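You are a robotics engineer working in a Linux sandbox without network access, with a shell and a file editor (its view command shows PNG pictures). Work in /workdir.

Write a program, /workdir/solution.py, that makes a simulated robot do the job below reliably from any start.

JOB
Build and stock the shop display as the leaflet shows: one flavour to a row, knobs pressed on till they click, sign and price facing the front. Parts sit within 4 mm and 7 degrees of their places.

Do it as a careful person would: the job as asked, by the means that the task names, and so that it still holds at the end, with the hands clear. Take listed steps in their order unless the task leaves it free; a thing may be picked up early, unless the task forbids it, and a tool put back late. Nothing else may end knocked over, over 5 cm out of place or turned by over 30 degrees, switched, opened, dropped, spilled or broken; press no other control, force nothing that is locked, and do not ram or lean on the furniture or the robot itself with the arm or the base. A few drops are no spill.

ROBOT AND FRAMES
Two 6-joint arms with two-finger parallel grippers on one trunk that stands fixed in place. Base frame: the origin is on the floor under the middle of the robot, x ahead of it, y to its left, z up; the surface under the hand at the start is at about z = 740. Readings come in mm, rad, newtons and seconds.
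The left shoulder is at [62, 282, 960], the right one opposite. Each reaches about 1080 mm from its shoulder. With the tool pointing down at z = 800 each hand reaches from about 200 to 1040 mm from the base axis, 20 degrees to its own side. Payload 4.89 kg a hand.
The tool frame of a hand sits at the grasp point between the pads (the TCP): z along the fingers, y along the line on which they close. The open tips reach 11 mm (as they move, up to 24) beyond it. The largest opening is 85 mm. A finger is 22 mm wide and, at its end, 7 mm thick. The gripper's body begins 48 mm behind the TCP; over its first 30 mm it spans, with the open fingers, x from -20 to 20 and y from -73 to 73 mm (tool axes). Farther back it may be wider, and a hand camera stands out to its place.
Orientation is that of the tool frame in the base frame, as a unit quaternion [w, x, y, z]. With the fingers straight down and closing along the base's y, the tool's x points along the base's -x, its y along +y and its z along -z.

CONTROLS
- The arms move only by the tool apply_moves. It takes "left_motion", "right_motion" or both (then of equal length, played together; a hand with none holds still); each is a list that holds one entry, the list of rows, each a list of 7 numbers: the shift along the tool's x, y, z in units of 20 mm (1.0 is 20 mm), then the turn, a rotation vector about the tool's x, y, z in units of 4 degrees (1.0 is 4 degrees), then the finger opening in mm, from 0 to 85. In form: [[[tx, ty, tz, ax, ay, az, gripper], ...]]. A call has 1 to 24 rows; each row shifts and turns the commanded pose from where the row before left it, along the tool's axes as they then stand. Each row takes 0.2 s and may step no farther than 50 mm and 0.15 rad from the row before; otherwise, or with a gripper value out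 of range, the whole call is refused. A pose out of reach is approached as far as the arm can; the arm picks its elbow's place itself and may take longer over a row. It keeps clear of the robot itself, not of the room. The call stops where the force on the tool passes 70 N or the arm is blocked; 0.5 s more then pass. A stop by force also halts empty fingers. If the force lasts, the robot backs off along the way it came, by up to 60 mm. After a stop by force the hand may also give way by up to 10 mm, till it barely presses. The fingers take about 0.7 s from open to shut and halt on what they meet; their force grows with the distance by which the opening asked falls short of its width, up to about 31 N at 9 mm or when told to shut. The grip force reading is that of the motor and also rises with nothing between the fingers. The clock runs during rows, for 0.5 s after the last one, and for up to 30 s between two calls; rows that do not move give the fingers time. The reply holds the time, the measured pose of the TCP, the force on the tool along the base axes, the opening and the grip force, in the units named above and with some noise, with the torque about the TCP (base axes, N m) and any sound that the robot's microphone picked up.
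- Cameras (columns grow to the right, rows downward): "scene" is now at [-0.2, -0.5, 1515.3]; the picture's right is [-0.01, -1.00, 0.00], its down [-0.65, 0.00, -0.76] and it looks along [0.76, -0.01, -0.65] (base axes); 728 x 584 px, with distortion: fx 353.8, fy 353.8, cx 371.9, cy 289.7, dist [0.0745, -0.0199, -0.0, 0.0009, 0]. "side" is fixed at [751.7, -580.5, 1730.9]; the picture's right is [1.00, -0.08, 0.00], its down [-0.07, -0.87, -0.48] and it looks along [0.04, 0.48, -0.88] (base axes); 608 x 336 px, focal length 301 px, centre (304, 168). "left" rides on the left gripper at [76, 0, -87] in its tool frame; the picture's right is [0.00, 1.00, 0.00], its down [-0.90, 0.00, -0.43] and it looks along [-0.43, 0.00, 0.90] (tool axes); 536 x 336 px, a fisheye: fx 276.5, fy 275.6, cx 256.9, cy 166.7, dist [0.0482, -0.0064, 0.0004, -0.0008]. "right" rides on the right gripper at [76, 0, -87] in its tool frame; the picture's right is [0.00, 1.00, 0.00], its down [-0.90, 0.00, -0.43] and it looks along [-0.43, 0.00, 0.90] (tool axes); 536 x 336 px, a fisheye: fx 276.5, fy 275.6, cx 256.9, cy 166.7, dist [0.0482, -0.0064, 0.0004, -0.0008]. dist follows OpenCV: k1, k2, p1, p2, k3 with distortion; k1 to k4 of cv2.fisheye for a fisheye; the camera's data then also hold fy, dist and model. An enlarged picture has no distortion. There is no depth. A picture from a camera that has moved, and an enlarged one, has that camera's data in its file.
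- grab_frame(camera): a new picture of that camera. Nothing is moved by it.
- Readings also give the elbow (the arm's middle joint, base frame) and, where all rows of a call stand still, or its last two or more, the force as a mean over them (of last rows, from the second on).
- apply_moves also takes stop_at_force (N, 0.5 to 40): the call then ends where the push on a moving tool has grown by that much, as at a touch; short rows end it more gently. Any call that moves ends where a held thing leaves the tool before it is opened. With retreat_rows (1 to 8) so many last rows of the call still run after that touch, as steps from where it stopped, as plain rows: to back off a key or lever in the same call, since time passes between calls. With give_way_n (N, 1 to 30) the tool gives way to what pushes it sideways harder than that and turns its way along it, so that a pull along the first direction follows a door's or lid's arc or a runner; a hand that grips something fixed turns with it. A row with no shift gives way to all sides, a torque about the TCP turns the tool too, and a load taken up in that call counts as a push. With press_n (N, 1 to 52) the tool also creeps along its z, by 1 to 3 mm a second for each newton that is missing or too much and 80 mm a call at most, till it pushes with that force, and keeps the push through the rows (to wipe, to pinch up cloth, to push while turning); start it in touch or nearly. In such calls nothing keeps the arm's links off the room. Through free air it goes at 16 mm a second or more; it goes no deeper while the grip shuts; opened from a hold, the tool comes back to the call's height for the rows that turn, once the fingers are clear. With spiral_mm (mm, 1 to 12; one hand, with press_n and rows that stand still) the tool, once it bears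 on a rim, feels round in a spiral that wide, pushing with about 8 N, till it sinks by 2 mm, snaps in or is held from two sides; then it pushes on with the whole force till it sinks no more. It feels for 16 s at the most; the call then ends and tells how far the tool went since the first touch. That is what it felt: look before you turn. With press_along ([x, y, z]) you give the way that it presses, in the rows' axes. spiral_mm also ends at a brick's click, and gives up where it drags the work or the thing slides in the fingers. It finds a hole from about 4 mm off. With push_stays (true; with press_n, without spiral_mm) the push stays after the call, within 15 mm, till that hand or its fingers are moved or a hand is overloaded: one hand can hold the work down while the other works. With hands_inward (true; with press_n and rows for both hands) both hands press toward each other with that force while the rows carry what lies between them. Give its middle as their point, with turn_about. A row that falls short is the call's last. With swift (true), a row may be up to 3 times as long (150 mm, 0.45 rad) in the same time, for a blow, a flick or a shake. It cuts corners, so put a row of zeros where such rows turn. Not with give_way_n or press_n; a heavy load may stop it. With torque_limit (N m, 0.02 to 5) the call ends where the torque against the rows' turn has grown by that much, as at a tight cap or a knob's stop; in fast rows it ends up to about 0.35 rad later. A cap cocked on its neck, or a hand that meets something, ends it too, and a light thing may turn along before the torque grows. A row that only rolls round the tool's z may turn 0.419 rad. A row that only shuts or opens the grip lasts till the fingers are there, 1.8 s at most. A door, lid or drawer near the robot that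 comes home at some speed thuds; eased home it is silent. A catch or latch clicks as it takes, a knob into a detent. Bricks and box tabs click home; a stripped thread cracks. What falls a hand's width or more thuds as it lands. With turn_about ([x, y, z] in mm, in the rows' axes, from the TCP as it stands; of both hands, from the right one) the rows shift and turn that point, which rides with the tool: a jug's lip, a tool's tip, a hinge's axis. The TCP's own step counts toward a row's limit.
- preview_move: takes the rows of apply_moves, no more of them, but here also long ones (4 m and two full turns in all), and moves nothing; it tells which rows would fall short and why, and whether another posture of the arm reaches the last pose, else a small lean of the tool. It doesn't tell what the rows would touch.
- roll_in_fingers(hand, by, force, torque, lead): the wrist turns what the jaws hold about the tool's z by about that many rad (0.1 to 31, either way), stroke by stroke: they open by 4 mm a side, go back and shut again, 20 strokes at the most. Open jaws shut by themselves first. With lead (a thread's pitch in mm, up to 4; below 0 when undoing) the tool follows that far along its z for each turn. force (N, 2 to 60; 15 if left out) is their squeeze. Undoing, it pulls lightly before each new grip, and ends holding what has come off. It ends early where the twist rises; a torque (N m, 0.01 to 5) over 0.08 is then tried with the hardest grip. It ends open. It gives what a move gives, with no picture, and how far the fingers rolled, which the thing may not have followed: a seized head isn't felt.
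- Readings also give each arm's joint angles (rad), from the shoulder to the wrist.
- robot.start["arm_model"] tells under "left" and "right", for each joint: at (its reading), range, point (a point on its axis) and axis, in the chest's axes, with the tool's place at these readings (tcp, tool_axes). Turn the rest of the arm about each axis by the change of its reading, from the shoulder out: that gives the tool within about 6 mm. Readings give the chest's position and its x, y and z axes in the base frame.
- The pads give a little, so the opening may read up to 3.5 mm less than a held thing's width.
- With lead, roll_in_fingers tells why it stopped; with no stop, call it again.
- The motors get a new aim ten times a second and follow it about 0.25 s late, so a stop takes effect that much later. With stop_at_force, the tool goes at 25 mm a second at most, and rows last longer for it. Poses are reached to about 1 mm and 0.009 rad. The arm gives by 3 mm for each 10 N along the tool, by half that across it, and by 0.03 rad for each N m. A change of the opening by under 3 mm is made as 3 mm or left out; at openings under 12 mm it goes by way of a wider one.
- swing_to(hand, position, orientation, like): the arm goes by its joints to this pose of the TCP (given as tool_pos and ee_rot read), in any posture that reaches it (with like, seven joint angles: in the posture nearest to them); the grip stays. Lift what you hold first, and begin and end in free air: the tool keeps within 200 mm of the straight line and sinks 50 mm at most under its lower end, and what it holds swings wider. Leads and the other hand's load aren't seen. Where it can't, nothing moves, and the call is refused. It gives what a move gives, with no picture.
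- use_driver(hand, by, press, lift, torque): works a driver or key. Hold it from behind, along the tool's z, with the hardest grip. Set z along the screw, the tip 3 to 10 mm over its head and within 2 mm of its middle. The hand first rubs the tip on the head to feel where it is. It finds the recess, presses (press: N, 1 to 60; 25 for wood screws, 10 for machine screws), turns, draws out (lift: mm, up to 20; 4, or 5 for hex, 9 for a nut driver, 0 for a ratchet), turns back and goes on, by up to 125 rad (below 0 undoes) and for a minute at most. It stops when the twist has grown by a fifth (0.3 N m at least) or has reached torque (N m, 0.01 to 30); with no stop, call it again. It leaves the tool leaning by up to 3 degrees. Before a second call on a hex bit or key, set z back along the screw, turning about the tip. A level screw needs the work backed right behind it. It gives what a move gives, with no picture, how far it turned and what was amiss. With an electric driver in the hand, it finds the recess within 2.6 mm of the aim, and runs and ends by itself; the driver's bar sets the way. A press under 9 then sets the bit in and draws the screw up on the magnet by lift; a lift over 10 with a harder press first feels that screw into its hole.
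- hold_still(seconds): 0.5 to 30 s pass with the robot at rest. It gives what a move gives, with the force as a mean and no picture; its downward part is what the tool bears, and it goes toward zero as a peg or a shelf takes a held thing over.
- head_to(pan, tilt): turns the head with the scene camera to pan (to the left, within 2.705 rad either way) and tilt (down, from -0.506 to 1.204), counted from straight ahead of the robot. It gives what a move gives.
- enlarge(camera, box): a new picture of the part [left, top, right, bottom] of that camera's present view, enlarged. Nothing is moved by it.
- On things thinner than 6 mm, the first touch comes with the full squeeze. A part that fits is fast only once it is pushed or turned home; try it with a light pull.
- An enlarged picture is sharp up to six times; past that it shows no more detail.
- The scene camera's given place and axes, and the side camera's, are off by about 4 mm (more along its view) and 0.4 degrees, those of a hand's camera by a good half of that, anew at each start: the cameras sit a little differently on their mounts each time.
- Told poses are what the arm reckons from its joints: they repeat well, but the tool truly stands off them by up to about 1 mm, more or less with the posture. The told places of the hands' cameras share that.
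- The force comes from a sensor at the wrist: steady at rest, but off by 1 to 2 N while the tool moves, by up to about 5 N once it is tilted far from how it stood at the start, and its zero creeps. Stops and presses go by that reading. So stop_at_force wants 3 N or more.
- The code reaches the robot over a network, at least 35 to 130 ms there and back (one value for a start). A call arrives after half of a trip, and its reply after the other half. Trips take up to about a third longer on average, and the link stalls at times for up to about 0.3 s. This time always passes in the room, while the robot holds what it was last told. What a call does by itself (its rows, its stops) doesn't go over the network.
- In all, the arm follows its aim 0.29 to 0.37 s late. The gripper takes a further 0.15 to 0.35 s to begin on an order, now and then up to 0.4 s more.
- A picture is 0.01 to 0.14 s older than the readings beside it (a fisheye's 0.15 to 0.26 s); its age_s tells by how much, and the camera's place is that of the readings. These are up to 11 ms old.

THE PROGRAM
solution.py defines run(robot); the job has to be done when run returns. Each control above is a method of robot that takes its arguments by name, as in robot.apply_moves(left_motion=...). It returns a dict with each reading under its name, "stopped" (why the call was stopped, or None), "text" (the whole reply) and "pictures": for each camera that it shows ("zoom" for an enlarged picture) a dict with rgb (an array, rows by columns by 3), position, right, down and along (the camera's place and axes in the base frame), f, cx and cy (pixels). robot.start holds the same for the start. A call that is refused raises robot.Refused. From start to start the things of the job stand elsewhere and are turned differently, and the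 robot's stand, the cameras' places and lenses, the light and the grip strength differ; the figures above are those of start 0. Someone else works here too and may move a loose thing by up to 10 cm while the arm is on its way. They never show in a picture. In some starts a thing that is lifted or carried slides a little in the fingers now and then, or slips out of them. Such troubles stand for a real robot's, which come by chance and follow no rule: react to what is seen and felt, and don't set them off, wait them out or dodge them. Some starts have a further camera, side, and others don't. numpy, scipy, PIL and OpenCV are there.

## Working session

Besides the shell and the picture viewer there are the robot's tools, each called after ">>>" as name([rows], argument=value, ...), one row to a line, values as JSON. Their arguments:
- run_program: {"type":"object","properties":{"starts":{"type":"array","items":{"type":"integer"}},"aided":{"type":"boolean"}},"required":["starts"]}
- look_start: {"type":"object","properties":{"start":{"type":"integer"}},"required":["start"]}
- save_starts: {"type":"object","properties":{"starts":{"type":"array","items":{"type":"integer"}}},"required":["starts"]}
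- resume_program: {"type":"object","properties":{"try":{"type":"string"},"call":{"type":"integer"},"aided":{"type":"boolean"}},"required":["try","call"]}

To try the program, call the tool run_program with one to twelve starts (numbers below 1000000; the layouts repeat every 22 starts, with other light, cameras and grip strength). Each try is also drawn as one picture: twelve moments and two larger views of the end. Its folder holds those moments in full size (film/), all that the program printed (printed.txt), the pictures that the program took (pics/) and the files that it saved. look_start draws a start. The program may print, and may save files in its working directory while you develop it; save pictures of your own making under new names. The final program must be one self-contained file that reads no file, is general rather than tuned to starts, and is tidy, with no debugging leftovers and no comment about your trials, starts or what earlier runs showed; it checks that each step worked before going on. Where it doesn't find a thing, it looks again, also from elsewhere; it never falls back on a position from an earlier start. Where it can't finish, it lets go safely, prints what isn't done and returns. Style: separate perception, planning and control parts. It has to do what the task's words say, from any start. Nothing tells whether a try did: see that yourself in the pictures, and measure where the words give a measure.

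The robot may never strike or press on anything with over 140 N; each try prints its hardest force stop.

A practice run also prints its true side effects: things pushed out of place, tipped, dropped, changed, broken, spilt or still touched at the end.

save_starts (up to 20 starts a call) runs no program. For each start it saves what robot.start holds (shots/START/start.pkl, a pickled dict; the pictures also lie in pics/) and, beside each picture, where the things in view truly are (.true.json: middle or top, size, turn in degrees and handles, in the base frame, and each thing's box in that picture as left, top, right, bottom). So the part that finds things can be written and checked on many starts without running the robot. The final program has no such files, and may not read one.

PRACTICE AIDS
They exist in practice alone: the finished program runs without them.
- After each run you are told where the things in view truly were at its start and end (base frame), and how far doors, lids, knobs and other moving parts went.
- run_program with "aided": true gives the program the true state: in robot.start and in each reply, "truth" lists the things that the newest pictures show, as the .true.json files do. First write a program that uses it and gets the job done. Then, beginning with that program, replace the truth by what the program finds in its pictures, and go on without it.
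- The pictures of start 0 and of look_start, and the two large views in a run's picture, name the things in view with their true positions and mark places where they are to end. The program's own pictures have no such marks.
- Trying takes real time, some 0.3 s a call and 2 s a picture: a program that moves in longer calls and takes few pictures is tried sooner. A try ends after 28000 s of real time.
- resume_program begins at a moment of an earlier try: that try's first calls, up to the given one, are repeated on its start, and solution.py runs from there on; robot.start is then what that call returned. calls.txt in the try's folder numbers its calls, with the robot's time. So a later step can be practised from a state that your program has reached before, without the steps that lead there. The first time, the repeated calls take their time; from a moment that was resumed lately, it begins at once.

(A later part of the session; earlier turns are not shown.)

```bash
cd /workdir; cat src/d_world.py src/f_control.py src/z_debug.py
```

```text
# ======================================================================================
# Perception: the cameras, and what is known of the work
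# ======================================================================================

FLAT_DOUBT = (6.0, 6.0, 0.05, 1e-3, 1e-3, 0.08)
SEATED_DOUBT = (1.0, 1.0, 0.4, 0.004, 0.004, 0.005)
FREE_DOUBT = (4.0, 4.0, 4.0, 0.08, 0.08, 0.08)
GRIPPED_DOUBT = (0.6, 0.5, 0.5, 0.004, 0.006, 0.01)
SLID_DOUBT = (5.0, 0.8, 5.0, 0.01, 0.1, 0.02)
MOUNT_DOUBT = {"left": (2.5, 2.5, 3.5, 0.005, 0.005, 0.005), "right": (2.5, 2.5, 3.5, 0.005, 0.005, 0.005),
               "scene": (20.0, 20.0, 20.0, 0.02, 0.02, 0.02)}


def camera_pose(picture):
    axes = np.c_[picture["right"], picture["down"], picture["along"]]
    return make_pose(picture["position"], Rotation.from_matrix(axes).as_matrix())


class Eyes:
    """Takes the pictures and keeps each camera's mounting error and colour cast."""

    def __init__(self, robot, arms):
        self.robot, self.arms = robot, arms
        self.lenses = robot.start["pictures"]
        self.mounts = {camera: np.eye(4) for camera in MOUNT_DOUBT}
        self.tones = {camera: table_tone(colour_features(self.lenses[camera]["rgb"]), 0.01)
                      for camera in MOUNT_DOUBT}

    def enlarge(self, camera, low, high):
        limits = self.lenses[camera]["rgb"].shape[1::-1]
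        frame = [int(edge) for edge in np.clip([low, high], 0, limits).ravel()]
        picture = self.robot.enlarge(camera=camera, box=frame)["pictures"]["zoom"]
        view = View(camera, picture["rgb"], camera_pose(picture) @ self.mounts[camera], picture["f"],
                    (picture["cx"], picture["cy"]))
        if view.tone is None:
            view.tone = self.tones[camera]
        self.tones[camera] = view.tone
        view.blockers = [solid for arm in self.arms for solid in arm.solids()]
        snapshot(view)  #D
        return view

    def from_hand(self, arm, half_width=185):
        lens = self.lenses[arm.name]
        return self.enlarge(arm.name, (lens["cx"] - half_width, 0), (lens["cx"] + half_width, 2 * lens["cy"]))

    def from_head(self, points):
        lens = self.lenses["scene"]
        local = transform(inverse(camera_pose(lens)), points)
        slopes = local[:, :2] / local[:, 2:]
        squares = dot(slopes, slopes)[:, None]
        pixels = slopes * (1 + lens["dist"][0] * squares + lens["dist"][1] * squares ** 2) * lens["f"]
        pixels += (lens["cx"], lens["cy"])
        return self.enlarge("scene", pixels.min(0) - 4, pixels.max(0) + 4)

    def overview(self):
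        """The whole table top, seen from the head."""
        tiles = [self.from_head(lattice((540, 1200), (y - 260, y + 260), (TABLE, TABLE + 120)))
                 for y in (-500, -60, 380)]
        view = stitch(tiles)
        view.tone, view.blockers = self.tones["scene"] if view.tone is None else view.tone, tiles[0].blockers
        return view

    def calibrate(self, base, views):
        """Finds how the cameras really sit from several views of the base; tells if that worked."""
        head, hand = (next(view for view in views if (view.camera == "scene") == wanted) for wanted in (True, False))
        told = {view.camera: view.pose for view in views}
        from_head = base.pose
        match = Matcher(hand, BASE, hand.outline(hand.blockers, 3.0)).search(base.pose[:2, 3] + 50 * ring(8)[:, :2])
        if not match.good:
            return False
        base.pose = min((match.pose, match.pose @ turn(EZ * np.pi)), key=lambda pose: misfit(BASE, pose, from_head)[1])
        fit_edges([hand], [Unknown([base], base.pose, FLAT_DOUBT)], [base], 6.0)
        head.pose = base.pose @ inverse(from_head) @ head.pose
        unknown = Unknown([base], base.pose, FLAT_DOUBT)
        fit_edges(views, [unknown], [base], 10.0, {camera: MOUNT_DOUBT[camera] for camera in told})
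        note("calibration", unknown.agreement)  #D
        if unknown.agreement < 0.7:
            return False
        for camera, pose in {view.camera: view.pose for view in views}.items():
            self.mounts[camera] = self.mounts[camera] @ inverse(told[camera]) @ pose
        return True


class World:
    """What is known of the table, the loose parts and the display."""

    def __init__(self):
        self.table = None
        self.things = []
        self.steps = leaflet_steps()
        self.places = [place for step in self.steps for place in step]
        self.held = None

    @property
    def base(self):
        return next((thing for thing in self.things if thing.kind is BASE), None)

    def fitted(self):
        return [place.thing for place in self.places if place.thing]

    def display(self):
        return [self.base] + self.fitted()

    def loose(self, *kinds):
        taken = self.fitted() + [self.held]
        return [thing for thing in self.things if thing not in taken and (not kinds or thing.kind in kinds)]

    def missing(self):
        return [kind for kind, count in KIT.items() if sum(thing.kind is kind for thing in self.things) < count]

    def others(self, *things):
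        return [thing for thing in self.things if thing not in things]

    def forget(self, thing):
        self.things.remove(thing)
        for place in self.places:
            if place.thing is thing:
                place.thing = None

    def goal(self, place):
        """The pose for a part, allowing for the play of the parts that carry it."""
        due, found = [], []
        for support in place.supports:
            if support.thing:
                marks = np.outer((-PEG_X, PEG_X) if support.kind is SHELF else (0,), EX)
                due.append(transform(support.pose, marks))
                seen = transform(inverse(self.base.pose) @ support.thing.pose, marks)
                found.append(seen[np.argsort(seen[:, 0])])
        if not due:
            return self.base.pose @ place.pose
        due, found = np.vstack(due), np.vstack(found)
        twist = np.arctan2(*(found[-1] - found[0])[1::-1]) if len(due) > 1 else 0.0
        play = shift(*(found - due).mean(0)[:2]) @ turn(EZ * twist, due.mean(0))
        return self.base.pose @ play @ place.pose

    def matcher(self, view, kind, but=()):
        """A matcher that leaves out the robot and the pixels which other things account for."""
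        covered = view.outline(view.blockers, 3.0)
        for thing in self.others(*but):
            covered |= view.accounted_for(thing)
        if kind is LEAFLET:
            covered |= ~view.hull(np.c_[self.table, np.full(4, TABLE)])
        return Matcher(view, kind, covered)

    def find_missing(self, view):
        """Looks for the parts whose whereabouts aren't known."""
        for kind in self.missing():
            while kind in self.missing():
                match = self.matcher(view, kind).search(self.table)
                if not match.good:
                    break
                thing = Thing(kind, match.pose)
                if kind is not LEAFLET and not (self.refine(view, [thing]) and self.has_room(thing)):
                    note("rejected", kind.name, thing.pose[:2, 3], match.score, match.share)  #D
                    break
                self.things.append(thing)
                note("found", kind.name, thing.pose[:2, 3], yaw_of(thing.pose) / DEG, match.score, match.share)  #D

    def refine(self, view, things):
        """Fits things that stand on the table to their edges; tells if all were borne out."""
        unknowns = [Unknown([thing], make_pose(thing.pose[:3, 3]), FLAT_DOUBT) for thing in things]
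        before = [thing.pose for thing in things]
        fit_edges([view], unknowns, self.things, 4.0)
        for thing, unknown, pose in zip(things, unknowns, before):
            if not unknown.borne_out:
                thing.pose = pose
        return all(unknown.borne_out for unknown in unknowns)

    def has_room(self, thing):
        spheres = thing.kind.spheres
        centres = transform(thing.pose[None], spheres[:, :3])
        return clearance(solids_of(self.others(thing)), centres, spheres[:, 3])[0] > -6

    def check_loose(self, view, around=None):
        """Checks the loose parts in a view and looks for any that are gone; returns those seen."""
        seen = []
        for thing in self.loose():
            if thing.kind in (LEAFLET, BASE) or not view.shows(view.project(thing.middle())):
                continue
            if around is not None and length(thing.middle()[:2] - around[:2]) > 130 + thing.kind.size[0] / 2:
                continue
            match = self.matcher(view, thing.kind, [thing]).near(thing.pose)
            if match.good:
                seen.append(thing)
                if view.camera != "scene" or length((match.pose - thing.pose)[:3, 3]) > 7:
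                    thing.pose = match.pose
            elif match.share > 0.5:
                note("gone", thing.kind.name, thing.pose[:2, 3], match.score, match.share)  #D
                self.forget(thing)
        known = list(self.things)
        self.find_missing(view)
        if seen and view.camera != "scene":
            self.refine(view, seen)
        return seen + [thing for thing in self.things if thing not in known]

    def fit_display(self, views, reach=5.0):
        """Fits the base and all that stands on it as one; tells whether it was seen there."""
        things = self.display()
        before = [thing.pose for thing in things]
        unknown = Unknown(things, self.base.pose, FLAT_DOUBT)
        fit_edges(views, [unknown], self.things, reach)
        note("display", (self.base.pose - before[0])[:3, 3], unknown.agreement, unknown.count)  #D
        if not unknown.borne_out:
            for thing, pose in zip(things, before):
                thing.pose = pose
        return unknown.borne_out

    def fit_seated(self, views, things):
        """Fits parts of the display within their play."""
        fit_edges(views, [Unknown([thing], thing.pose, SEATED_DOUBT) for thing in things], self.things, 1.8)

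    def fit_anew(self, views, thing, frame, small_doubt, large_doubt, starts=()):
        """Fits a thing that has most likely kept its pose but may have shifted; tells if it was seen."""
        expected, trials = thing.pose, []
        for start, doubt, reach in [(np.eye(4), small_doubt, 2.0), (np.eye(4), large_doubt, 6.0)] + [
                (start, large_doubt, 5.0) for start in starts]:
            thing.pose = frame @ start @ inverse(frame) @ expected
            unknown = Unknown([thing], frame @ start, doubt)
            fit_edges(views, [unknown], self.things, reach)
            merit = unknown.agreement + (0.0 if trials else 0.06)
            trials.append((merit, unknown.borne_out, thing.pose))
            note("  fit", thing.kind.name, unknown.agreement, unknown.count, delta(frame, expected, thing.pose))  #D
            if len(trials) > 1 and max(trial[0] for trial in trials) > 0.75:
                break
        _, seen, pose = max(trials, key=lambda trial: trial[0])
        thing.pose = pose if seen else expected
        return seen


# ======================================================================================
# Control: the arms
# ======================================================================================

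class Trouble(Exception):
    """A step did not go as it should."""


def pose_reading(reply, name):
    rotation = Rotation.from_quat(np.roll(reply[name + "_ee_rot"], -1))
    return make_pose(reply[name + "_tool_pos"], rotation.as_matrix())


class Arm(Kinematics):
    """Drives one arm and keeps its commanded pose, its readings and what it holds."""

    def __init__(self, robot, name):
        super().__init__(name, robot.start)
        self.robot = robot
        self.load = self.hold = None
        self.read(robot.start)
        self.command, self.opening = self.pose, FULL_OPENING

    def read(self, reply):
        self.pose = pose_reading(reply, self.name)
        self.gap = reply[self.name + "_finger_gap"]
        self.force = np.array(reply[self.name + "_wrist_force"])
        if self.load:
            self.load.pose = self.pose @ self.hold

    def solids(self):
        return self.outline(self.pose, min(self.gap, FULL_OPENING))

    def play(self, poses, rest=0, **options):
        """Commands the poses, a row each, and then some rows at rest; returns the last reply."""
        poses = list(poses)
        poses += (poses[-1:] or [self.command]) * rest
        for first in range(0, len(poses), 24):
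            rows = []
            for pose in poses[first:first + 24]:
                step = inverse(self.command) @ pose
                rows.append([*(step[:3, 3] / 20).tolist(), *(rotvec_of(step) / (4 * DEG)).tolist(), float(self.opening)])
                self.command = pose
            reply = self.robot.apply_moves(**{self.name + "_motion": [rows]}, **options)
            self.read(reply)
            trace(self, reply, options)  #D
            if reply["stopped"]:
                self.command = self.pose
                break
        return reply

    def travel(self, waypoints):
        """Goes through free air along the waypoints, easing in and out."""
        fine = np.vstack([self.coordinates(self.command), along_path(waypoints, 3.0, 0.009)])
        picks, speed = [0], 0
        while picks[-1] < len(fine) - 1:
            left = len(fine) - 1 - picks[-1]
            speed = min(speed + 4, 13, int(np.sqrt(6 * left)) + 1, left)
            picks.append(picks[-1] + speed)
        reply = self.play(tool_poses(fine[picks[1:]]), rest=2)
        error = inverse(self.command) @ self.pose
        if length(error[:3, 3]) > 3 or length(rotvec_of(error)) > 0.02:
            self.command = self.pose
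        if reply["stopped"]:
            raise Trouble(f"the {self.name} arm stopped: {reply['stopped']}")

    def glide(self, motion, step, rest=0, **options):
        """Moves the commanded pose by a small motion, given in the base frame, in rows of a given length."""
        start, end = self.command, motion @ self.command
        rotvec, way = rotvec_of(motion), (end - start)[:3, 3]
        count = int(max(length(way) / step, length(rotvec) / 0.04)) + 1
        poses = [shift(*way * part) @ turn(rotvec * part, start[:3, 3]) @ start
                 for part in np.arange(1, count + 1) / count]
        return self.play(poses, rest, **options)

    def settle(self, goal, marks=((0, 0, 15),), tolerance=0.4, tries=5):
        """Brings marks that ride with the tool to where they are at the goal, going by the readings."""
        marks, wanted = np.array(marks, float), transform(goal, marks)
        for attempt in range(tries):
            error = length(transform(self.pose, marks) - wanted).max()
            if error < tolerance * (1 + 0.25 * attempt):
                break
            motion = goal @ inverse(self.pose)
            if attempt:
                middle = transform(self.pose, marks).mean(0)
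                rotvec = rotvec_of(motion) * 0.7 * (len(marks) > 1)
                motion = shift(*0.7 * (wanted.mean(0) - middle)) @ turn(rotvec, middle)
            reply = self.glide(motion, 10.0, rest=1)
            if reply["stopped"]:
                raise Trouble(f"the {self.name} arm stopped: {reply['stopped']}")
        note("settle", attempt, (transform(self.pose, marks) - wanted).ravel())  #D

    def rise(self, height, step=12.0):
        return self.glide(shift(z=height), step, rest=2)

    def feel_down(self, depth, force, step=2.5):
        """Goes straight down, but no farther than to a touch; tells whether it touched."""
        return bool(self.glide(shift(z=-depth), step, rest=1, stop_at_force=force)["stopped"])

    def set_fingers(self, opening):
        self.opening = float(np.clip(opening, 0, FULL_OPENING))
        return self.play([], rest=3)

    def take(self, thing, hold):
        self.load, self.hold = thing, hold
        thing.pose = self.pose @ hold

    def let_go(self, opening):
        self.load = self.hold = None
        self.set_fingers(opening)


# development only
import pickle as _pickle
_D = dict(job=None, clock=0.0, n=0, file=None)
def _fmt(a):
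    if isinstance(a, (float, np.floating)): return "%.2f" % a
    if isinstance(a, (np.ndarray, tuple)): return "[" + " ".join("%.1f" % v if abs(v) > 0.3 or isinstance(a, np.ndarray) else "%.3f" % v for v in np.ravel(a)) + "]"
    return str(a)
def note(*a):
    with open("log.txt", "a") as f: f.write("%.0f " % _D["clock"] + " ".join(_fmt(x) for x in a) + "\n")
def delta(frame, a, b):
    d = inverse(frame) @ b @ inverse(a) @ frame
    return np.r_[d[:3, 3], rotvec_of(d) / DEG]
def trace(arm, reply, options):
    _D["clock"] = reply["clock"]; _D["n"] += 1
    extra = {k: v for k, v in reply.items() if not k.startswith(("left", "right", "chest", "head")) and k not in ("text", "clock", "pictures", "stopped", "truth")}
    with open("moves.txt", "a") as f:
        f.write("#%d %.1f %s %s %s gap %.1f F %s T %s %s %s %s\n" % (_D["n"], reply["clock"], arm.name[0], _fmt(arm.pose[:3, 3]), _fmt(arm.pose[:3, 3] - arm.command[:3, 3]), arm.gap, _fmt(arm.force), reply[arm.name + "_wrist_torque"], options or "", reply["stopped"] or "", extra or ""))
    if extra or (reply["stopped"] and "stop_at_force" not in options): note("REPLY", reply["stopped"], extra)
def start_notes(job): _D["job"] = job
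def snapshot(view):
    _D["n"] += 1; w = _D["job"].world
    note("pic", _D["n"], view.camera)
    with open("snaps.pkl", "ab") as f:
        _pickle.dump(dict(n=_D["n"], camera=view.camera, jpg=cv2.imencode(".jpg", view.rgb[..., ::-1], [1, 95])[1], pose=view.pose, f=view.focal, c=view.centre, tone=view.tone,
                          arms=[(a.name, a.pose, a.gap) for a in _D["job"].arms], table=w.table, held=w.things.index(w.held) if w.held in w.things else None,
                          fitted=[w.things.index(p.thing) if p.thing else None for p in w.places], things=[(t.kind.name, t.pose) for t in w.things]), f)
```

```bash
cd /workdir; cat src/e_planning.py
```

```text
# ======================================================================================
# Planning: grips
# ======================================================================================

APPROACH_GAP, RELEASE_GAP = 12.0, 6.0
LIFT = 65.0

# Ways to pinch each kind: x and height of the point between the pads, lowest height that the
# pads may reach down to, width, direction of closing (0 is along the part's y), and cost.
PINCHES = {
    SHORT_POST: [(0, 15, 3.5, 24, 0, 0), (0, 19, 7, 24, 0, 0.6)],
    TALL_POST: [(0, 42, 24, 24, 0, 0), (0, 50, 36, 24, 0, 0.5)],
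    KNOB: [(0, 12, 2.5, 22, 0, 0)],
    SHELF: [(0, 8, 1.5, 58, 0, 0), (-22, 8, 1.5, 58, 0, 1.5), (22, 8, 1.5, 58, 0, 1.5)],
    SIGN: [(x, 100, 80, 10, yaw, abs(x) / 20) for x in (0, -25, 25) for yaw in (0, np.pi)],
    PRICE: [(x, 25, low, 14, yaw, cost) for yaw in (0, np.pi)
            for x, low, cost in ((0, 11, 0), (-28, 12, 0.3), (28, 12, 0.3), (-28, 19, 0.8), (28, 19, 0.8))],
    **{kind: [(0, 46, 31, 52, 0, 0), (0, 47, 36, 52, 0, 0.5)] for kind in (YELLOW_TUB, RED_TUB, BROWN_TUB)}}


@dataclass(eq=False)
class Grip:
    """The tool's pose in the frame of the part that it holds."""
    tool: np.ndarray
    width: float
    cost: float = 0.0


def pinch(point, lowest, width, yaw, tilt):
    depth = (point[2] - lowest - PAD_HALF_WIDTH * abs(np.sin(tilt))) / np.cos(tilt)
    return tool_poses([*point, yaw, 0, tilt]) @ shift(z=min(depth, 22) - tip_reach(width)), depth


@lru_cache(maxsize=None)
def hand_spheres(opening):
    return np.vstack([solid.spheres() for solid in finger_solids(opening) + HAND_SOLIDS])


@lru_cache(maxsize=None)
def grips_of(kind):
    grips, body = [], np.vstack([solid.spheres() for solid in HAND_SOLIDS])
    for x, height, lowest, width, yaw, cost in PINCHES[kind]:
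        for tilt in np.arange(-48, 49, 8) * DEG:
            tool, depth = pinch((x, 0, height), lowest, width, yaw, tilt)
            if depth > 2 and clearance(kind.solids, transform(tool[None], body[:, :3]), body[:, 3])[0] > 5:
                grips.append(Grip(tool, width, cost + (tilt / (28 * DEG)) ** 2))
    return grips


def raised(poses, height):
    return shift(z=height) @ poses


def lift_height(kind):
    """How far a part is lifted straight up before it is carried off."""
    return {SIGN: 36.0, SHELF: 48.0}.get(kind, LIFT)


def hand_gaps(arm, tools, opening, obstacles, limit=30.0):
    """For each tool pose, the least gap between hand or wrist and the obstacles; 0 on the table."""
    spheres = hand_spheres(round(opening))
    link_centres, link_radii = arm.link_spheres(tools)
    centres = np.concatenate([transform(tools, spheres[:, :3]), link_centres], 1)
    radii = np.r_[spheres[:, 3], link_radii]
    over_table = centres[..., 2] - radii - TABLE - np.r_[6.0 * (spheres[:, 2] < -45), 20 + 0 * link_radii]
    return np.where(over_table.min(1) > 0.5, clearance(obstacles, centres, radii, limit), 0.0)


def part_gaps(kind, poses, obstacles, limit=30.0):
    return clearance(obstacles, transform(poses, kind.spheres[:, :3]), kind.spheres[:, 3], limit)


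def stance_costs(arm, tools, opening, lift, obstacles):
    """Cost of each tool pose, from the room and the reach that it has when rising straight up."""
    slack = np.minimum(arm.slack(tools), arm.slack(raised(tools, lift)))
    gaps = np.where((slack > 0) & (tools[:, 2, 2] < -0.55), 14.0, 0.0)
    for height in lift * np.array([0, 0.15, 0.35, 0.65, 1]):
        alive = np.flatnonzero(gaps > 0.8)
        if len(alive):
            gaps[alive] = np.minimum(gaps[alive], hand_gaps(arm, raised(tools[alive], height), opening, obstacles, 14.0))
    joints = arm.solve(tools)
    costs = (8 / np.maximum(gaps + 0.5, 1) + np.maximum(1 - slack / 30, 0) ** 2
             + 0.15 * joints["roll"] ** 2 + 0.5 * joints["splay"] ** 2)
    return np.where(gaps > 0.8, costs, np.inf)


def best_stances(arm, grips, poses, spare_opening, lift, obstacles):
    """For each grip, the least cost over the part's possible poses and the pose that has it."""
    tools = poses[None] @ np.array([grip.tool for grip in grips])[:, None]
    widths = np.array([grip.width for grip in grips])
    costs = np.zeros(tools.shape[:2])
    for width in np.unique(widths):
        opening = min(width + spare_opening, FULL_OPENING)
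        found = stance_costs(arm, tools[widths == width].reshape(-1, 4, 4), opening, lift, obstacles)
        costs[widths == width] = found.reshape(-1, len(poses))
    return costs.min(1), poses[costs.argmin(1)]


# ======================================================================================
# Planning: paths
# ======================================================================================

def along_path(waypoints, step, turn_step):
    """Rows of tool coordinates through the waypoints, the first left out."""
    rows = []
    for start, end in zip(waypoints, waypoints[1:]):
        count = max(length((end - start)[:3]) / step, np.abs(end - start)[3:].sum() / turn_step)
        if count > 1e-3:
            rows += list(np.linspace(start, end, int(np.ceil(count)) + 1)[1:])
    return np.array(rows or waypoints[-1:])


def exit_waypoints(arm, start, height, spare):
    """Straight up as far as the arm reaches, then up to the height and in till there is reach to spare."""
    column = np.tile(start, (12, 1))
    column[:, 2] = np.linspace(start[2], height, 12)
    reached = np.cumprod(arm.slack(tool_poses(column)) > 0).sum()
    inward = np.r_[unit(arm.shoulder[:2] - start[:2]), np.zeros(4)]
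    row = column[-1] + np.arange(0, 400, 8)[:, None] * inward
    return [column[max(reached - 1, 0)], row[np.argmax(arm.slack(tool_poses(row)) > spare)]]


def plan_path(arm, start, goal, opening, obstacles, load=None):
    """Waypoints from one tool pose to another, or None.  A load is a kind and its pose in the tool."""
    def gaps(waypoints):
        tools = tool_poses(np.vstack([waypoints[0], along_path(waypoints, 12, 0.07)]))
        if arm.slack(tools[1:]).min() < -2:
            return -1.0
        found = hand_gaps(arm, tools, opening, obstacles).min()
        return min(found, part_gaps(load[0], tools @ load[1], obstacles).min()) if load else found

    start, goal = arm.coordinates(start), arm.coordinates(goal)
    at_start, at_goal = gaps([start, start]), gaps([goal, goal])
    if length((goal - start)[:3]) < 40 and gaps([start, goal]) > min(at_start, at_goal, 12) - 1:
        return [start, goal]
    best, best_merit = None, -np.inf
    for rise, spare in itertools.product((0, 25, 50, 80, 115, 155, 200), (4, 70, 170)):
        height = max(start[2], goal[2]) + rise
        out, back = (exit_waypoints(arm, end, height, spare) for end in (start, goal))
        crossing = gaps([out[1], back[1]])
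        merit = min(crossing, 24) - 0.01 * rise - 0.005 * spare
        if crossing < 4 or merit <= best_merit:
            continue
        if gaps([start] + out) > min(at_start - 1, 5) and gaps([goal] + back) > min(at_goal - 1, 5):
            best, best_merit = [start] + out + back[::-1] + [goal], merit
            if crossing >= 24:
                break
    return best


def viewpoint(arm, target, distance, yaw):
    """A tool pose from which the hand's camera sees a point, leaning no more than the reach demands."""
    outward = unit(np.r_[target[:2] - arm.shoulder[:2], 0])
    upright = tool_poses([0, 0, 0, np.arctan2(outward[1], outward[0]) + yaw, 0, 0])
    for lean in np.arange(0, 42, 3) * DEG:
        tool = turn(np.cross(outward, EZ) * lean) @ upright
        camera = tool @ CAMERA_IN_TOOL
        tool[:3, 3] = target - distance * camera[:3, :3] @ unit(np.array([0, -0.15, 1])) - camera[:3, 3]
        if arm.slack(tool[None])[0] > 15:
            return tool
    return None


def parking_pose(arm):
    return tool_poses([480, -600 * arm.inward, TABLE + 310, 0, 0, 0])


# ======================================================================================
# Planning: moving the parts and the base
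# ======================================================================================

@dataclass(eq=False)
class Transfer:
    """One arm takes a thing, which is in the pose start, with a grip and brings it to the pose end."""
    arm: Kinematics
    thing: Thing
    grip: Grip
    start: np.ndarray
    end: np.ndarray
    cost: float
    spare_opening: float = APPROACH_GAP


def tipped_toward(thing, point, lean):
    """The pose of the sign when it is tipped on its feet toward a point."""
    side = np.sign(transform(inverse(thing.pose), point)[1])
    return thing.pose @ turn(EX * -side * lean, np.array([0, side * 14.0, 0]))


class Planner:
    """Chooses arms, grips, free spots on the table and the base's place."""

    def __init__(self, world, arms):
        self.world, self.arms = world, arms
        self.reserved, self.moved_aside = [], []

    def obstacles(self, *but):
        return solids_of(self.world.others(*but))

    def pickups(self, arm, thing, obstacles):
        """For each grip: the cost of taking the thing with it, the thing's pose and the spare opening."""
        kind = thing.kind
        ways = [(equivalents(kind, thing.pose), APPROACH_GAP, 0.0)]
        if kind is SIGN:
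            ways += [(tipped_toward(thing, arm.shoulder, lean * DEG)[None], 26 + 3.4 * lean, 1 + lean / 5)
                     for lean in (5, 9, 13, 17)]
        best = [(np.inf, None, 0.0)] * len(grips_of(kind))
        for poses, spare, extra in ways:
            column = np.array([raised(poses[0], height) for height in np.linspace(10, lift_height(kind), 6)])
            if part_gaps(kind, column, obstacles).min() < -2:
                continue
            costs, chosen = best_stances(arm, grips_of(kind), poses, spare, lift_height(kind), obstacles)
            best = [min(old, (cost + extra, pose, spare), key=lambda way: way[0])
                    for old, cost, pose in zip(best, costs, chosen)]
        return best

    def transfers(self, thing, ends, arms=None, obstacles=None):
        """The ways to bring a thing to any of the poses, the cheapest first."""
        kind, found = thing.kind, []
        obstacles = self.obstacles(thing) if obstacles is None else obstacles
        for arm in arms or self.arms:
            usable = [(grip, way) for grip, way in zip(grips_of(kind), self.pickups(arm, thing, obstacles))
                      if np.isfinite(way[0])]
            if not usable:
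                continue
            costs, poses = best_stances(arm, [grip for grip, _ in usable], ends, RELEASE_GAP, lift_height(kind), obstacles)
            found += [Transfer(arm, thing, grip, start, end, grip.cost + pick_cost + cost, spare)
                      for (grip, (pick_cost, start, spare)), cost, end in zip(usable, costs, poses) if np.isfinite(cost)]
        return sorted(found, key=lambda transfer: transfer.cost)

    def first_with_path(self, transfers):
        for transfer in transfers[:8]:
            kind, grip = transfer.thing.kind, transfer.grip
            start, end = (raised(pose @ grip.tool, lift_height(kind)) for pose in (transfer.start, transfer.end))
            if plan_path(transfer.arm, start, end, grip.width, self.obstacles(transfer.thing), (kind, inverse(grip.tool))):
                return transfer
        return None

    def direct(self, thing, place, arms=None):
        return self.first_with_path(self.transfers(thing, equivalents(thing.kind, self.world.goal(place)), arms))

    def free_spots(self, thing, arms, count=4):
        """Poses on the table with room around them that are handy for the arms, the best first."""
        kind = thing.kind
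        places = lattice(*[np.arange(low, high, 14.0) for low, high in zip(self.world.table.min(0), self.world.table.max(0))])
        yaws = [yaw_of(self.world.base.pose) + angle for angle in ((0, np.pi / 2) if kind.period else (0,))]
        spots = np.c_[np.repeat(places, len(yaws), 0), np.tile(yaws, len(places))]
        farthest = np.max([length(spots[:, :2] - arm.shoulder[:2]) for arm in arms], 0)
        poses, farthest = resting(spots[farthest < 960], np.eye(4)), farthest[farthest < 960]
        footprint = kind.corners[kind.corners[:, 2] < 1]
        margins = inside_by(self.world.table, transform(poses, footprint)).min(1)
        gaps = part_gaps(kind, poses, self.obstacles(thing) + self.reserved, 50.0)
        costs = (60 / np.maximum(gaps, 1) + 40 / np.maximum(margins, 1) + (np.maximum(farthest - 780, 0) / 110) ** 2
                 + length(poses[:, :2, 3] - thing.pose[:2, 3]) / 700)
        costs[(gaps < 12) | (margins < 15)] = np.inf
        chosen = []
        while len(chosen) < count and np.isfinite(costs.min()):
            chosen.append(poses[costs.argmin()])
            costs[length(poses[:, :2, 3] - chosen[-1][:2, 3]) < 50] = np.inf
        return chosen

    def set_aside(self, thing, later_arm=None):
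        """A transfer to a free spot, from which the given arm can take the thing later."""
        for arm in sorted(self.arms, key=lambda arm: length(arm.shoulder - thing.middle())):
            for spot in self.free_spots(thing, [arm, later_arm or arm]):
                ends = equivalents(thing.kind, spot)
                if thing.kind is PRICE:
                    ends = np.array([spot, spot @ turn(EZ * np.pi)])
                transfer = self.first_with_path(self.transfers(thing, ends, [arm]))
                if transfer:
                    return transfer
        return None

    def placing_arm(self, place):
        """The arm that gets a part into a place most easily."""
        kind, obstacles = place.kind, solids_of(self.world.display())
        grips, poses = grips_of(kind), equivalents(kind, self.world.goal(place))
        return min(self.arms, key=lambda arm: np.min(
            best_stances(arm, grips, poses, RELEASE_GAP, lift_height(kind), obstacles)[0] + [grip.cost for grip in grips]))

    def blocker(self, thing):
        """A loose part that keeps the hands from a thing, or None."""
        near = sorted((other for other in self.world.loose() if other is not thing and other.kind in PINCHES),
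                      key=lambda other: length(other.middle() - thing.middle()))
        for other in near[:5]:
            if any(np.isfinite(way[0]) for arm in self.arms for way in self.pickups(arm, thing, self.obstacles(thing, other))):
                return other
        return near[0] if near else None

    def next_transfer(self, place):
        """The next move toward filling a place, and whether it ends there."""
        goal = self.world.goal(place)
        things = sorted(self.world.loose(place.kind), key=lambda thing: length(thing.middle() - goal[:3, 3]))
        direct = []
        for thing in things:
            direct += filter(None, [self.direct(thing, place)])
            if direct and direct[-1].cost < 7:
                break
        best = min(direct, key=lambda transfer: transfer.cost, default=None)
        if best and best.cost < 11:
            return best, True
        arm = self.placing_arm(place)
        for thing in things:
            if best and thing in self.moved_aside:
                break
            transfer = self.set_aside(thing, arm)
            if transfer and (best is None or transfer.cost < best.cost - 2):
                return transfer, False
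        if best:
            return best, True
        blocker = self.blocker(things[0])
        return (self.set_aside(blocker) if blocker else None), False

    def base_goal(self):
        """Where the base should stand, and the solids that it sweeps on its way there.

        There it faces the robot and its back row is within easy reach; on the way it meets
        as few parts as may be.
        """
        world, start = self.world, self.world.base.pose
        left, right = sorted(self.arms, key=lambda arm: arm.inward)
        facing = -np.pi / 2
        yaws = {facing, facing + np.clip(wrap(yaw_of(start) - facing), -8 * DEG, 8 * DEG)}
        goals = resting(lattice(start[0, 3] + np.arange(-170, 1, 10), start[1, 3] + np.arange(-90, 91, 15), sorted(yaws)), np.eye(4))
        back_row = transform(goals, [(0, BACK_ROW, 0), (POCKET_XS[-1], BACK_ROW, 0)])[..., :2]
        stretch = (np.maximum(length(back_row[:, 0] - right.shoulder[:2]) - 855, 0) / 18) ** 2
        stretch += (np.maximum(length(back_row[:, 1] - left.shoulder[:2]) - 960, 0) / 30) ** 2
        costs = stretch + length(goals[:, :2, 3] - start[:2, 3]) / 150 + np.abs(wrap(yaw_of(goals) - yaw_of(start)))
        costs[inside_by(world.table, transform(goals, BASE.solids[0].corners())).min(1) < 12] = np.inf
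        best = (np.inf, None)
        for index in np.argsort(costs)[:120]:
            if costs[index] >= best[0]:
                break
            penalties = [{LEAFLET: 100, SIGN: 6, SHELF: 3}.get(thing.kind, 1) for thing in self.in_the_way(goals[index])]
            best = min(best, (costs[index] + sum(penalties), goals[index]), key=lambda option: option[0])
        return best[1]

    def base_track(self, goal):
        """Poses of the base as it slides to a goal and turns there."""
        start = self.world.base.pose
        first, last = (np.r_[pose[:2, 3], yaw_of(pose)] for pose in (start, goal))
        last[2] = first[2] + wrap(last[2] - first[2])
        corner = np.r_[last[:2], first[2]]
        slide = np.linspace(first, corner, int(length(corner - first) / 12) + 2)
        swivel = np.linspace(corner, last, int(abs(last[2] - first[2]) / 0.05) + 2)
        return resting(np.vstack([slide, swivel[1:]]), np.eye(4))

    def in_the_way(self, goal):
        """The things that the base would meet, or come closer to than is good, on its way to a goal."""
        track, board = self.base_track(goal), BASE.solids[0]
        backs = np.linalg.inv(track @ board.pose)
        found = []
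        for thing in self.world.others(*self.world.display()):
            spheres = thing.kind.spheres[thing.kind.spheres[:, 2] < 50]
            local = transform(backs, transform(thing.pose, spheres[:, :3]))
            gaps = (length(np.maximum(np.abs(local[..., :2]) - board.half[:2], 0)) - spheres[:, 3]).min(1)
            if gaps.min() < min(12, gaps[0] - 2):
                found.append(thing)
        return found

    def base_grip(self, goal):
        """An arm and a grip on the bridge between two pockets with which to slide the base."""
        track, options = self.base_track(goal), []
        obstacles = self.obstacles(self.world.base)
        for arm, x, yaw, tilt in itertools.product(self.arms, (-34, 34), (-np.pi / 2, np.pi / 2), np.arange(-16, 17, 8) * DEG):
            tool, _ = pinch((x, BASE_ROW, BASE_HEIGHT - 2), BASE_HEIGHT - POCKET_DEPTH + 1.5, 25, yaw, tilt)
            tools = track @ tool
            rolls = arm.solve(tools)["roll"]
            if np.abs(np.diff(rolls)).max() < 1:
                cost = stance_costs(arm, tools, 45, LIFT, obstacles).max() + (tilt / (10 * DEG)) ** 2
                options.append(Transfer(arm, self.world.base, Grip(tool, 25), track[0], goal, cost, 18.0))
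        best = min(options, key=lambda transfer: transfer.cost)
        return best if np.isfinite(best.cost) else None
```

```bash
cd /workdir; cat src/g_job.py; cat dev.py exp/plansim.py build.py
```

```text
# ======================================================================================
# Control: the job
# ======================================================================================

class Job:
    """Carries out the leaflet's steps, checking each one."""

    def __init__(self, robot):
        self.robot = robot
        self.arms = [Arm(robot, name) for name in ("left", "right")]
        self.eyes = Eyes(robot, self.arms)
        self.world = World()
        self.planner = Planner(self.world, self.arms)

    # Getting about

    def go(self, arm, goal):
        """Takes an arm, with what it holds, to a pose through free air."""
        for other in self.arms:
            if other is not arm and not other.load:
                self.park(other)
        self.move(arm, goal)

    def move(self, arm, goal):
        load = (arm.load.kind, arm.hold) if arm.load else None
        path = plan_path(arm, arm.command, goal, max(arm.gap, arm.opening), self.planner.obstacles(arm.load), load)
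        if path is None:
            raise Trouble(f"no free way for the {arm.name} arm")
        arm.travel(path)

    def park(self, arm):
        if length((arm.pose - parking_pose(arm))[:3, 3]) > 20:
            self.move(arm, parking_pose(arm))

    def look_at(self, arm, target, distance, yaw=0.0):
        """A view of a point from a hand, or None if the hand can't get there."""
        tool = viewpoint(arm, target, distance, yaw)
        if tool is None or hand_gaps(arm, tool[None], FULL_OPENING, self.planner.obstacles())[0] < 20:
            return None
        arm.opening = FULL_OPENING
        self.go(arm, tool)
        return self.eyes.from_hand(arm)

    # Finding the parts

    def calibrate(self):
        world = self.world
        for arm in self.arms:
            self.park(arm)
        overview = self.eyes.overview()
        world.table = find_table(overview)
        world.find_missing(overview)
        if not world.base:
            raise Trouble("the base is not to be seen")
        target = world.base.middle()
        views = [self.look_at(arm, target, 300, yaw * DEG) for arm in self.arms for yaw in (-60, 0, 60)]
        views = [view for view in views if view]
        if not self.eyes.calibrate(world.base, views[1:] + views[:1] + [overview]):
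            raise Trouble("the cameras don't agree on the base")
        world.things, world.table = [world.base], find_table(overview)
        world.find_missing(overview)
        for view in views:
            world.check_loose(view)

    def survey(self):
        """Looks over the table from the head."""
        for arm in self.arms:
            self.park(arm)
        self.world.check_loose(self.eyes.overview())

    def hunt(self, kinds):
        """Looks from the hands, all over the table, till all parts of these kinds are found."""
        middle = self.world.table.mean(0)
        for x, y in itertools.product((100, -170), (-330, 330, 0)):
            if not set(kinds) & set(self.world.missing()):
                return
            target = np.r_[middle + (x, y), TABLE]
            view = self.look_at(min(self.arms, key=lambda arm: length(arm.shoulder - target)), target, 380)
            if view:
                self.world.check_loose(view)

    # Handling a part

    def check_target(self, arm, thing, expected):
        """Looks at a part from the hand; tells whether it still stands where it was expected."""
        view = self.eyes.from_hand(arm)
        if thing.kind is BASE:
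            seen = self.world.fit_display([view])
            self.world.check_loose(view)
        else:
            seen = thing in self.world.check_loose(view, thing.middle())
        return seen and misfit(thing.kind, thing.pose, expected)[0] < 12

    def pick(self, transfer):
        arm, thing, grip = transfer.arm, transfer.thing, transfer.grip
        kind, lift = thing.kind, lift_height(thing.kind)
        expected = thing.pose
        relative = inverse(expected) @ transfer.start
        arm.opening = min(grip.width + transfer.spare_opening, FULL_OPENING)
        self.go(arm, raised(transfer.start @ grip.tool, lift))
        if not self.check_target(arm, thing, expected):
            raise Trouble(f"the {kind.name} is not where it was")
        tool = thing.pose @ relative @ grip.tool
        if hand_gaps(arm, tool[None], arm.opening, self.planner.obstacles(thing))[0] < 0.5:
            raise Trouble(f"no room to take the {kind.name}")
        arm.glide(raised(tool, lift) @ inverse(arm.pose), 15.0)
        blocked = arm.feel_down(lift - 3, 7.0, 5.0)
        expected = thing.pose
        if not blocked:
            arm.play([], rest=1)
            blocked = not self.check_target(arm, thing, expected) or misfit(kind, thing.pose, expected)[0] > 3
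        if blocked:
            arm.rise(tool[2, 3] + lift - arm.pose[2, 3])
            raise Trouble(f"the {kind.name} has moved")
        arm.settle(thing.pose @ relative @ grip.tool, tolerance=0.7, tries=2)
        hold = inverse(arm.pose) @ thing.pose @ relative
        arm.set_fingers(0)
        note("gripped", kind.name, arm.gap, hold[:3, 3] - inverse(grip.tool)[:3, 3])  #D
        if not grip.width - 5 < arm.gap < grip.width + 3:
            arm.set_fingers(grip.width + transfer.spare_opening)
            arm.rise(lift)
            raise Trouble(f"the fingers missed the {kind.name}")
        if kind is not BASE:
            hold = inverse(grip.tool) if kind is SIGN and transfer.spare_opening > APPROACH_GAP else hold
            contact = transform(hold, transform(grip.tool, EZ * 15))
            arm.take(thing, shift(y=-contact[1]) @ hold)
            self.world.held = thing

    def check_hold(self, arm, views):
        """Finds how the part sits in the fingers."""
        frame = arm.pose @ shift(z=14)
        starts = [shift(x, 0, z) for x, z in ((0, 7), (7, 0), (-7, 0))]
        if not self.world.fit_anew(views, arm.load, frame, GRIPPED_DOUBT, SLID_DOUBT, starts):
            raise Trouble(f"the {arm.load.kind.name} is not seen in the fingers")
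        arm.hold = inverse(arm.pose) @ arm.load.pose

    def views_of(self, arm, place):
        views = [self.eyes.from_hand(arm, 215 if place.kind in (SHELF, SIGN) else 185)]
        if place.kind in (SHELF, SIGN):
            views.append(self.eyes.from_head(np.vstack([transform(thing.pose, thing.kind.corners)
                                                        for thing in (self.world.base, arm.load)])))
        return views

    def align(self, arm, place, twist, height):
        """Looks, and brings the held part to a height above its place; returns how far off it was."""
        world = self.world
        views = self.views_of(arm, place)
        if not world.fit_display(views):
            raise Trouble("the display is not where it was")
        world.fit_seated(views, [support.thing for support in place.supports])
        self.check_hold(arm, views)
        goal = world.goal(place) @ twist
        ends = np.outer((-PEG_X, PEG_X) if place.kind in (SHELF, SIGN) else (0,), EX)
        off = length((transform(goal, ends) - transform(arm.load.pose, ends))[:, :2]).max()
        above = max(height, arm.load.pose[2, 3] - goal[2, 3])
        if above > height + 5:
            arm.glide(raised(goal, above) @ inverse(arm.load.pose), 10.0)
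            if arm.glide(shift(z=height - above), 5.0, rest=2, stop_at_force=8.0)["stopped"]:
                raise Trouble(f"the {place.kind.name} met something")
        arm.settle(raised(goal, height) @ inverse(arm.hold), transform(arm.hold, ends))
        return off

    def insert(self, arm, place, twist):
        """Lowers the held part into its place till it rests there."""
        hover = place.depth + 3.5
        self.align(arm, place, twist, hover + 1)
        for attempt in range(4):
            self.align(arm, place, twist, hover)
            goal = self.world.goal(place)
            touched = arm.feel_down(hover + 3, 6.0, 2.0)
            short = arm.load.pose[2, 3] - goal[2, 3]
            note("insert", place.name, touched, short, arm.force)  #D
            if short < 2 or (place.kind is KNOB and short < 7):
                return
            arm.rise(hover - short)
        raise Trouble(f"the {place.name} doesn't go in")

    def release(self, arm, width):
        thing = arm.load
        arm.let_go(width + RELEASE_GAP)
        self.world.held = None
        arm.rise(lift_height(thing.kind), 10.0)

    def fit(self, transfer, place):
        arm, thing, world = transfer.arm, transfer.thing, self.world
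        twist = inverse(world.goal(place)) @ transfer.end
        self.pick(transfer)
        self.lift(arm)
        self.go(arm, raised(world.goal(place) @ twist @ transfer.grip.tool, lift_height(thing.kind)))
        self.insert(arm, place, twist)
        if place.kind is KNOB:
            reply = arm.play([], rest=6, press_n=30.0)
            note("press", arm.load.pose[2, 3] - world.goal(place)[2, 3])  #D
        self.release(arm, transfer.grip.width)
        place.thing, thing.pose = thing, world.goal(place) @ twist
        views = [self.eyes.from_hand(arm, 215 if place.kind in (SHELF, SIGN) else 185)]
        world.things.remove(thing)
        place.thing = None
        world.fit_display(views)
        world.things.append(thing)
        place.thing, thing.pose = thing, world.goal(place) @ twist
        seen = world.fit_anew(views, thing, thing.pose, SEATED_DOUBT, FREE_DOUBT)
        note("seated", place.name, seen, misfit(thing.kind, thing.pose, world.base.pose @ place.pose))  #D

    def lift(self, arm):
        reply = arm.rise(lift_height(arm.load.kind))
        if reply["stopped"]:
            raise Trouble(f"the {arm.name} arm stopped: {reply['stopped']}")

    def put_aside(self, transfer):
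        arm, thing, lift = transfer.arm, transfer.thing, lift_height(transfer.thing.kind)
        self.pick(transfer)
        self.lift(arm)
        self.go(arm, raised(transfer.end @ transfer.grip.tool, lift))
        self.check_hold(arm, [self.eyes.from_hand(arm)])
        arm.glide(raised(transfer.end, lift) @ inverse(thing.pose), 10.0)
        arm.feel_down(lift - 8, 8.0, 5.0)
        arm.feel_down(thing.pose[2, 3] - TABLE + 3, 5.0, 2.0)
        self.release(arm, transfer.grip.width)
        thing.pose = flat_pose(*thing.pose[:2, 3], TABLE, yaw_of(thing.pose))
        self.world.check_loose(self.eyes.from_hand(arm), thing.middle())

    # The leaflet's steps

    def set_out_base(self):
        planner, world = self.planner, self.world
        goal = planner.base_goal()
        note("base goal", goal[:2, 3], yaw_of(goal) / DEG)  #D
        planner.reserved = [BASE.solids[0].moved(pose) for pose in planner.base_track(goal)]
        while planner.in_the_way(goal):
            self.attempt(lambda: self.put_aside(planner.set_aside(planner.in_the_way(goal)[0])))
        planner.reserved = []
        transfer = planner.base_grip(goal)
        arm = transfer.arm
        self.pick(transfer)
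        hold = inverse(arm.pose) @ world.base.pose
        track = planner.base_track(goal) @ inverse(world.base.pose) @ arm.command
        fine = along_path([arm.coordinates(pose) for pose in track], 7.0, 0.03)
        arm.play(tool_poses(fine), rest=2, )
        world.base.pose = arm.pose @ hold
        world.base.pose = flat_pose(*world.base.pose[:2, 3], TABLE, yaw_of(world.base.pose))
        arm.set_fingers(transfer.grip.width + transfer.spare_opening)
        arm.rise(LIFT)
        world.fit_display([self.eyes.from_hand(arm)], 10.0)

    def attempt(self, action):
        try:
            action()
        except Trouble as trouble:
            note("TROUBLE", trouble)  #D
            self.troubles = getattr(self, "troubles", 0) + 1
            if self.troubles > 4 or self.world.held:
                raise

    def fill(self, place):
        if place.kind in self.world.missing():
            self.survey()
            self.hunt([place.kind])
        transfer, final = self.planner.next_transfer(place)
        note("plan", place.name, final, transfer.arm.name, transfer.cost, transfer.arm.coordinates(transfer.end @ transfer.grip.tool)[3:] / DEG)  #D
        if final:
            self.fit(transfer, place)
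        else:
            self.put_aside(transfer)
            self.planner.moved_aside.append(transfer.thing)

    def work(self):
        self.calibrate()
        self.hunt(KIT)
        self.set_out_base()
        for place in self.world.places:
            while not place.thing:
                self.attempt(lambda: self.fill(place))
        self.survey()


def run(robot):
    job = Job(robot)
    start_notes(job)  #D
    try:
        job.work()
    except Trouble as trouble:
        note("GAVE UP", trouble)  #D
        print("Not done:", trouble)
import glob,os,time,sys
for f in sorted(glob.glob('/workdir/src/[a-e]*.py')): exec(compile(open(f).read(),f,'exec'))
def note(*a): pass
def snapshot(v): pass
def delta(*a): return 0
from lib0 import load,truth,views,show
NAMES={'display base':BASE,'short post':SHORT_POST,'display shelf':SHELF,'tall post':TALL_POST,'header sign':SIGN,'price block':PRICE,'spiral cracker tub':BROWN_TUB,'macaroni tub':RED_TUB,'cheese stick tub':YELLOW_TUB}
def mkview(v,start):
    p=v['pic']; R=Rotation.from_matrix(np.c_[p['right'],p['down'],p['along']]).as_matrix()
    w=View(v['cam'],p['rgb'],make_pose(p['position'],R),p['f'],(p['cx'],p['cy']))
    w.blockers=[s for n,(P,g) in v['tools'].items() for s in Kinematics(n,start).outline(P,g)]
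    return w
def true_things(s):
    return [Thing(NAMES[t['name']],flat_pose(*t['centre'][:2],TABLE,t['yaw']*DEG)) for t in truth(s) if t['name'] in NAMES]
def draw(view,things,img=None):
    img=view.rgb.copy() if img is None else img
    for t in things:
        for s in t.solids():
            h=cv2.convexHull((view.project(s.corners())*8).astype(np.int32)); cv2.polylines(img,[h],True,(255,0,255),1,cv2.LINE_AA,3)
        a=view.project(transform(t.pose,[[0,0,t.kind.size[2]],[0,-25,t.kind.size[2]]]))
        if t.kind.period>4: cv2.line(img,*[tuple(int(q) for q in b) for b in a],(0,255,0),2)
    return img
def disc(c,r): return np.asarray(c)[:2]+r*ring(8)[:,:2]
def draw_edges(view,things,allthings=None,reach=1.5,k=2):
    img=cv2.resize(view.rgb,None,fx=k,fy=k,interpolation=cv2.INTER_CUBIC)
    for t in things:
        R=measure_edges(view,t,opaque_solids(allthings or things,t),reach)
        for r in R:
            p=((view.project(r[:3])+.5)*k-.5)*8; ok=abs(r[6])<3*np.hypot(.4*r[7],.12)
            cv2.circle(img,(int(p[0]),int(p[1])),9,(255,255,255) if r[8]<.2 else (0,255,0) if ok else (255,0,255),-1,cv2.LINE_AA,3)
    return img
def calibrated(s):
    st=load(s); L=views(s); V=[mkview(v,st) for v in L]
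    w=stitch(V[:3]); w.blockers=V[0].blockers; tab=find_table(w)
    B=[v for v,l in zip(V,L) if l['tag']=='base']; O=[v for v,l in zip(V,L) if l['tag']=='over']
    T=true_things(s); b=[t for t in T if t.kind is BASE][0]
    flat=(20,20,.01,1e-4,1e-4,.2)
    m=Matcher(w,BASE,w.outline(w.blockers,10)).search(disc(b.pose[:2,3],40))
    b0=Thing(BASE,m.pose); fit_edges([w],[Unknown([b0],b0.pose,flat)],[b0],6)
    w.pose=b.pose@inverse(b0.pose)@w.pose; told={v.camera:v.pose for v in B}; hand=(2.5,2.5,3,.005,.005,.005)
    fit_edges(B+[w],[Unknown([b],b.pose,flat)],[b],10,dict(left=hand,right=hand,scene=(20,20,20,.02,.02,.02)))
    new={v.camera:v.pose for v in B}
    for v in O: v.pose=v.pose@inverse(told[v.camera])@new[v.camera]
    return T,w,B,O,tab
def regress(kind,rows):
    R=np.vstack(rows); R=R[(R[:,8]>.5)&(np.abs(R[:,6])<2)]; parts=list(kind.solids)+list(kind.hollows)
    for i,p in enumerate(parts):
        r=R[R[:,9]==i]
        if len(r)<20: continue
        q=r[:,:3]-p.pose[:3,3]; n=r[:,3:6]; hollow=i>=len(kind.solids)
        top=q[:,2]>p.half[2]-max(p.fillets)-.3; bot=q[:,2]<-p.half[2]+max(p.fillets)+.3
        if p.round: A=np.c_[n[:,:2],dot(n[:,:2],unit(q[:,:2])),n[:,2]*top,n[:,2]*bot]; lab='dx dy dr top bot'
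        else: A=np.c_[n[:,:2],n[:,:2]*np.sign(q[:,:2])*(np.abs(q[:,:2])>p.half[:2]-1),n[:,2]*top,n[:,2]*bot]; lab='dx dy hx hy top bot'
        w=np.ones(len(r))
        for _ in range(8):
            x=np.linalg.solve(A.T@(A*w[:,None])+.3*np.eye(A.shape[1]),A.T@(w*r[:,6])); e=r[:,6]-A@x; w=1/(1+(e/.25)**2)
        print(kind.name,i,p.pose[:2,3],len(r),' '.join('%s %.2f'%z for z in zip(lab.split(),x)),'mad %.2f'%np.median(np.abs(e)))
def local_rows(view,t,T,reach=2):
    R=measure_edges(view,t,opaque_solids(T,t),reach); R[:,:3]=transform(inverse(t.pose),R[:,:3]); R[:,3:6]=R[:,3:6]@t.pose[:3,:3]; return R
from dev import *
import pickle
def world_of(s):
    f=f'/tmp/world{s}.pkl'
    if os.path.exists(f):
        tab,L=pickle.load(open(f,'rb')); W=World(); W.table=tab; K={k.name:k for k in KIT}; W.things=[Thing(K[n],p) for n,p in L]; return W
    T,w,B,O,tab=calibrated(s); W=World(); W.table=find_table(w); W.find_missing(w); m=[k.name for k in W.missing()]
    for v in O:
        if W.missing(): W.find_missing(v)
    err=[min(length(q.pose[:2,3]-t.pose[:2,3]) for q in W.things if q.kind is t.kind) for t in T if any(q.kind is t.kind for q in W.things)]
    l=W.loose(LEAFLET)[0]
    print('world',s,m,[k.name for k in W.missing()],'err %.1f'%max(err),l.pose[:2,3].round(),round(yaw_of(l.pose)/DEG))
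    pickle.dump((W.table,[(t.kind.name,t.pose) for t in W.things]),open(f,'wb')); return W
def desc(t):
    tool=t.start@t.grip.tool; e=t.end@t.grip.tool
    return '%s %s t%d c%.1f'%(t.thing.kind.name[:6],t.arm.name[0],round(t.arm.coordinates(e)[5]/DEG),t.cost)+('' if t.spare_opening==12 else ' lean')
def sim(s):
    W=world_of(s); st=load(s); P=Planner(W,[Kinematics(n,st) for n in('left','right')]); t0=time.time(); out=[]
    g=P.base_goal(); out.append('base (%d,%d,%d)->(%d,%d,%d)'%(*W.base.pose[:2,3],yaw_of(W.base.pose)/DEG,*g[:2,3],yaw_of(g)/DEG))
    P.reserved=[BASE.solids[0].moved(p) for p in P.base_track(g)]
    for t in P.in_the_way(g):
        x=P.set_aside(t)
        if not x: out.append('FAIL aside '+t.kind.name); continue
        out.append('aside '+desc(x)); t.pose=x.end
    x=P.base_grip(g); out.append(desc(x) if x else 'FAIL base'); W.base.pose=g; P.reserved=[]
    for p in W.places:
        for i in range(4):
            x,final=P.next_transfer(p)
            if not x: out.append('FAIL '+p.name); break
            x.thing.pose=x.end; out.append(('' if final else 'ASIDE ')+desc(x))
            if final: p.thing=x.thing; break
            P.moved_aside.append(x.thing)
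    print(s,'%.0fs'%(time.time()-t0),'; '.join(out),flush=True)
if __name__=='__main__':
    for s in map(int,sys.argv[1:]): sim(s)
import glob,sys
final=len(sys.argv)>1 and sys.argv[1]=='final'
s=''.join(open(f).read() for f in sorted(glob.glob('/workdir/src/*.py')) if not(final and 'z_debug' in f))
if final: s=''.join(l for l in s.splitlines(True) if not l.rstrip().endswith('#D'))
compile(s,'solution.py','exec'); open('/workdir/solution.py','w').write(s); print(s.count('\n'),'lines')
```

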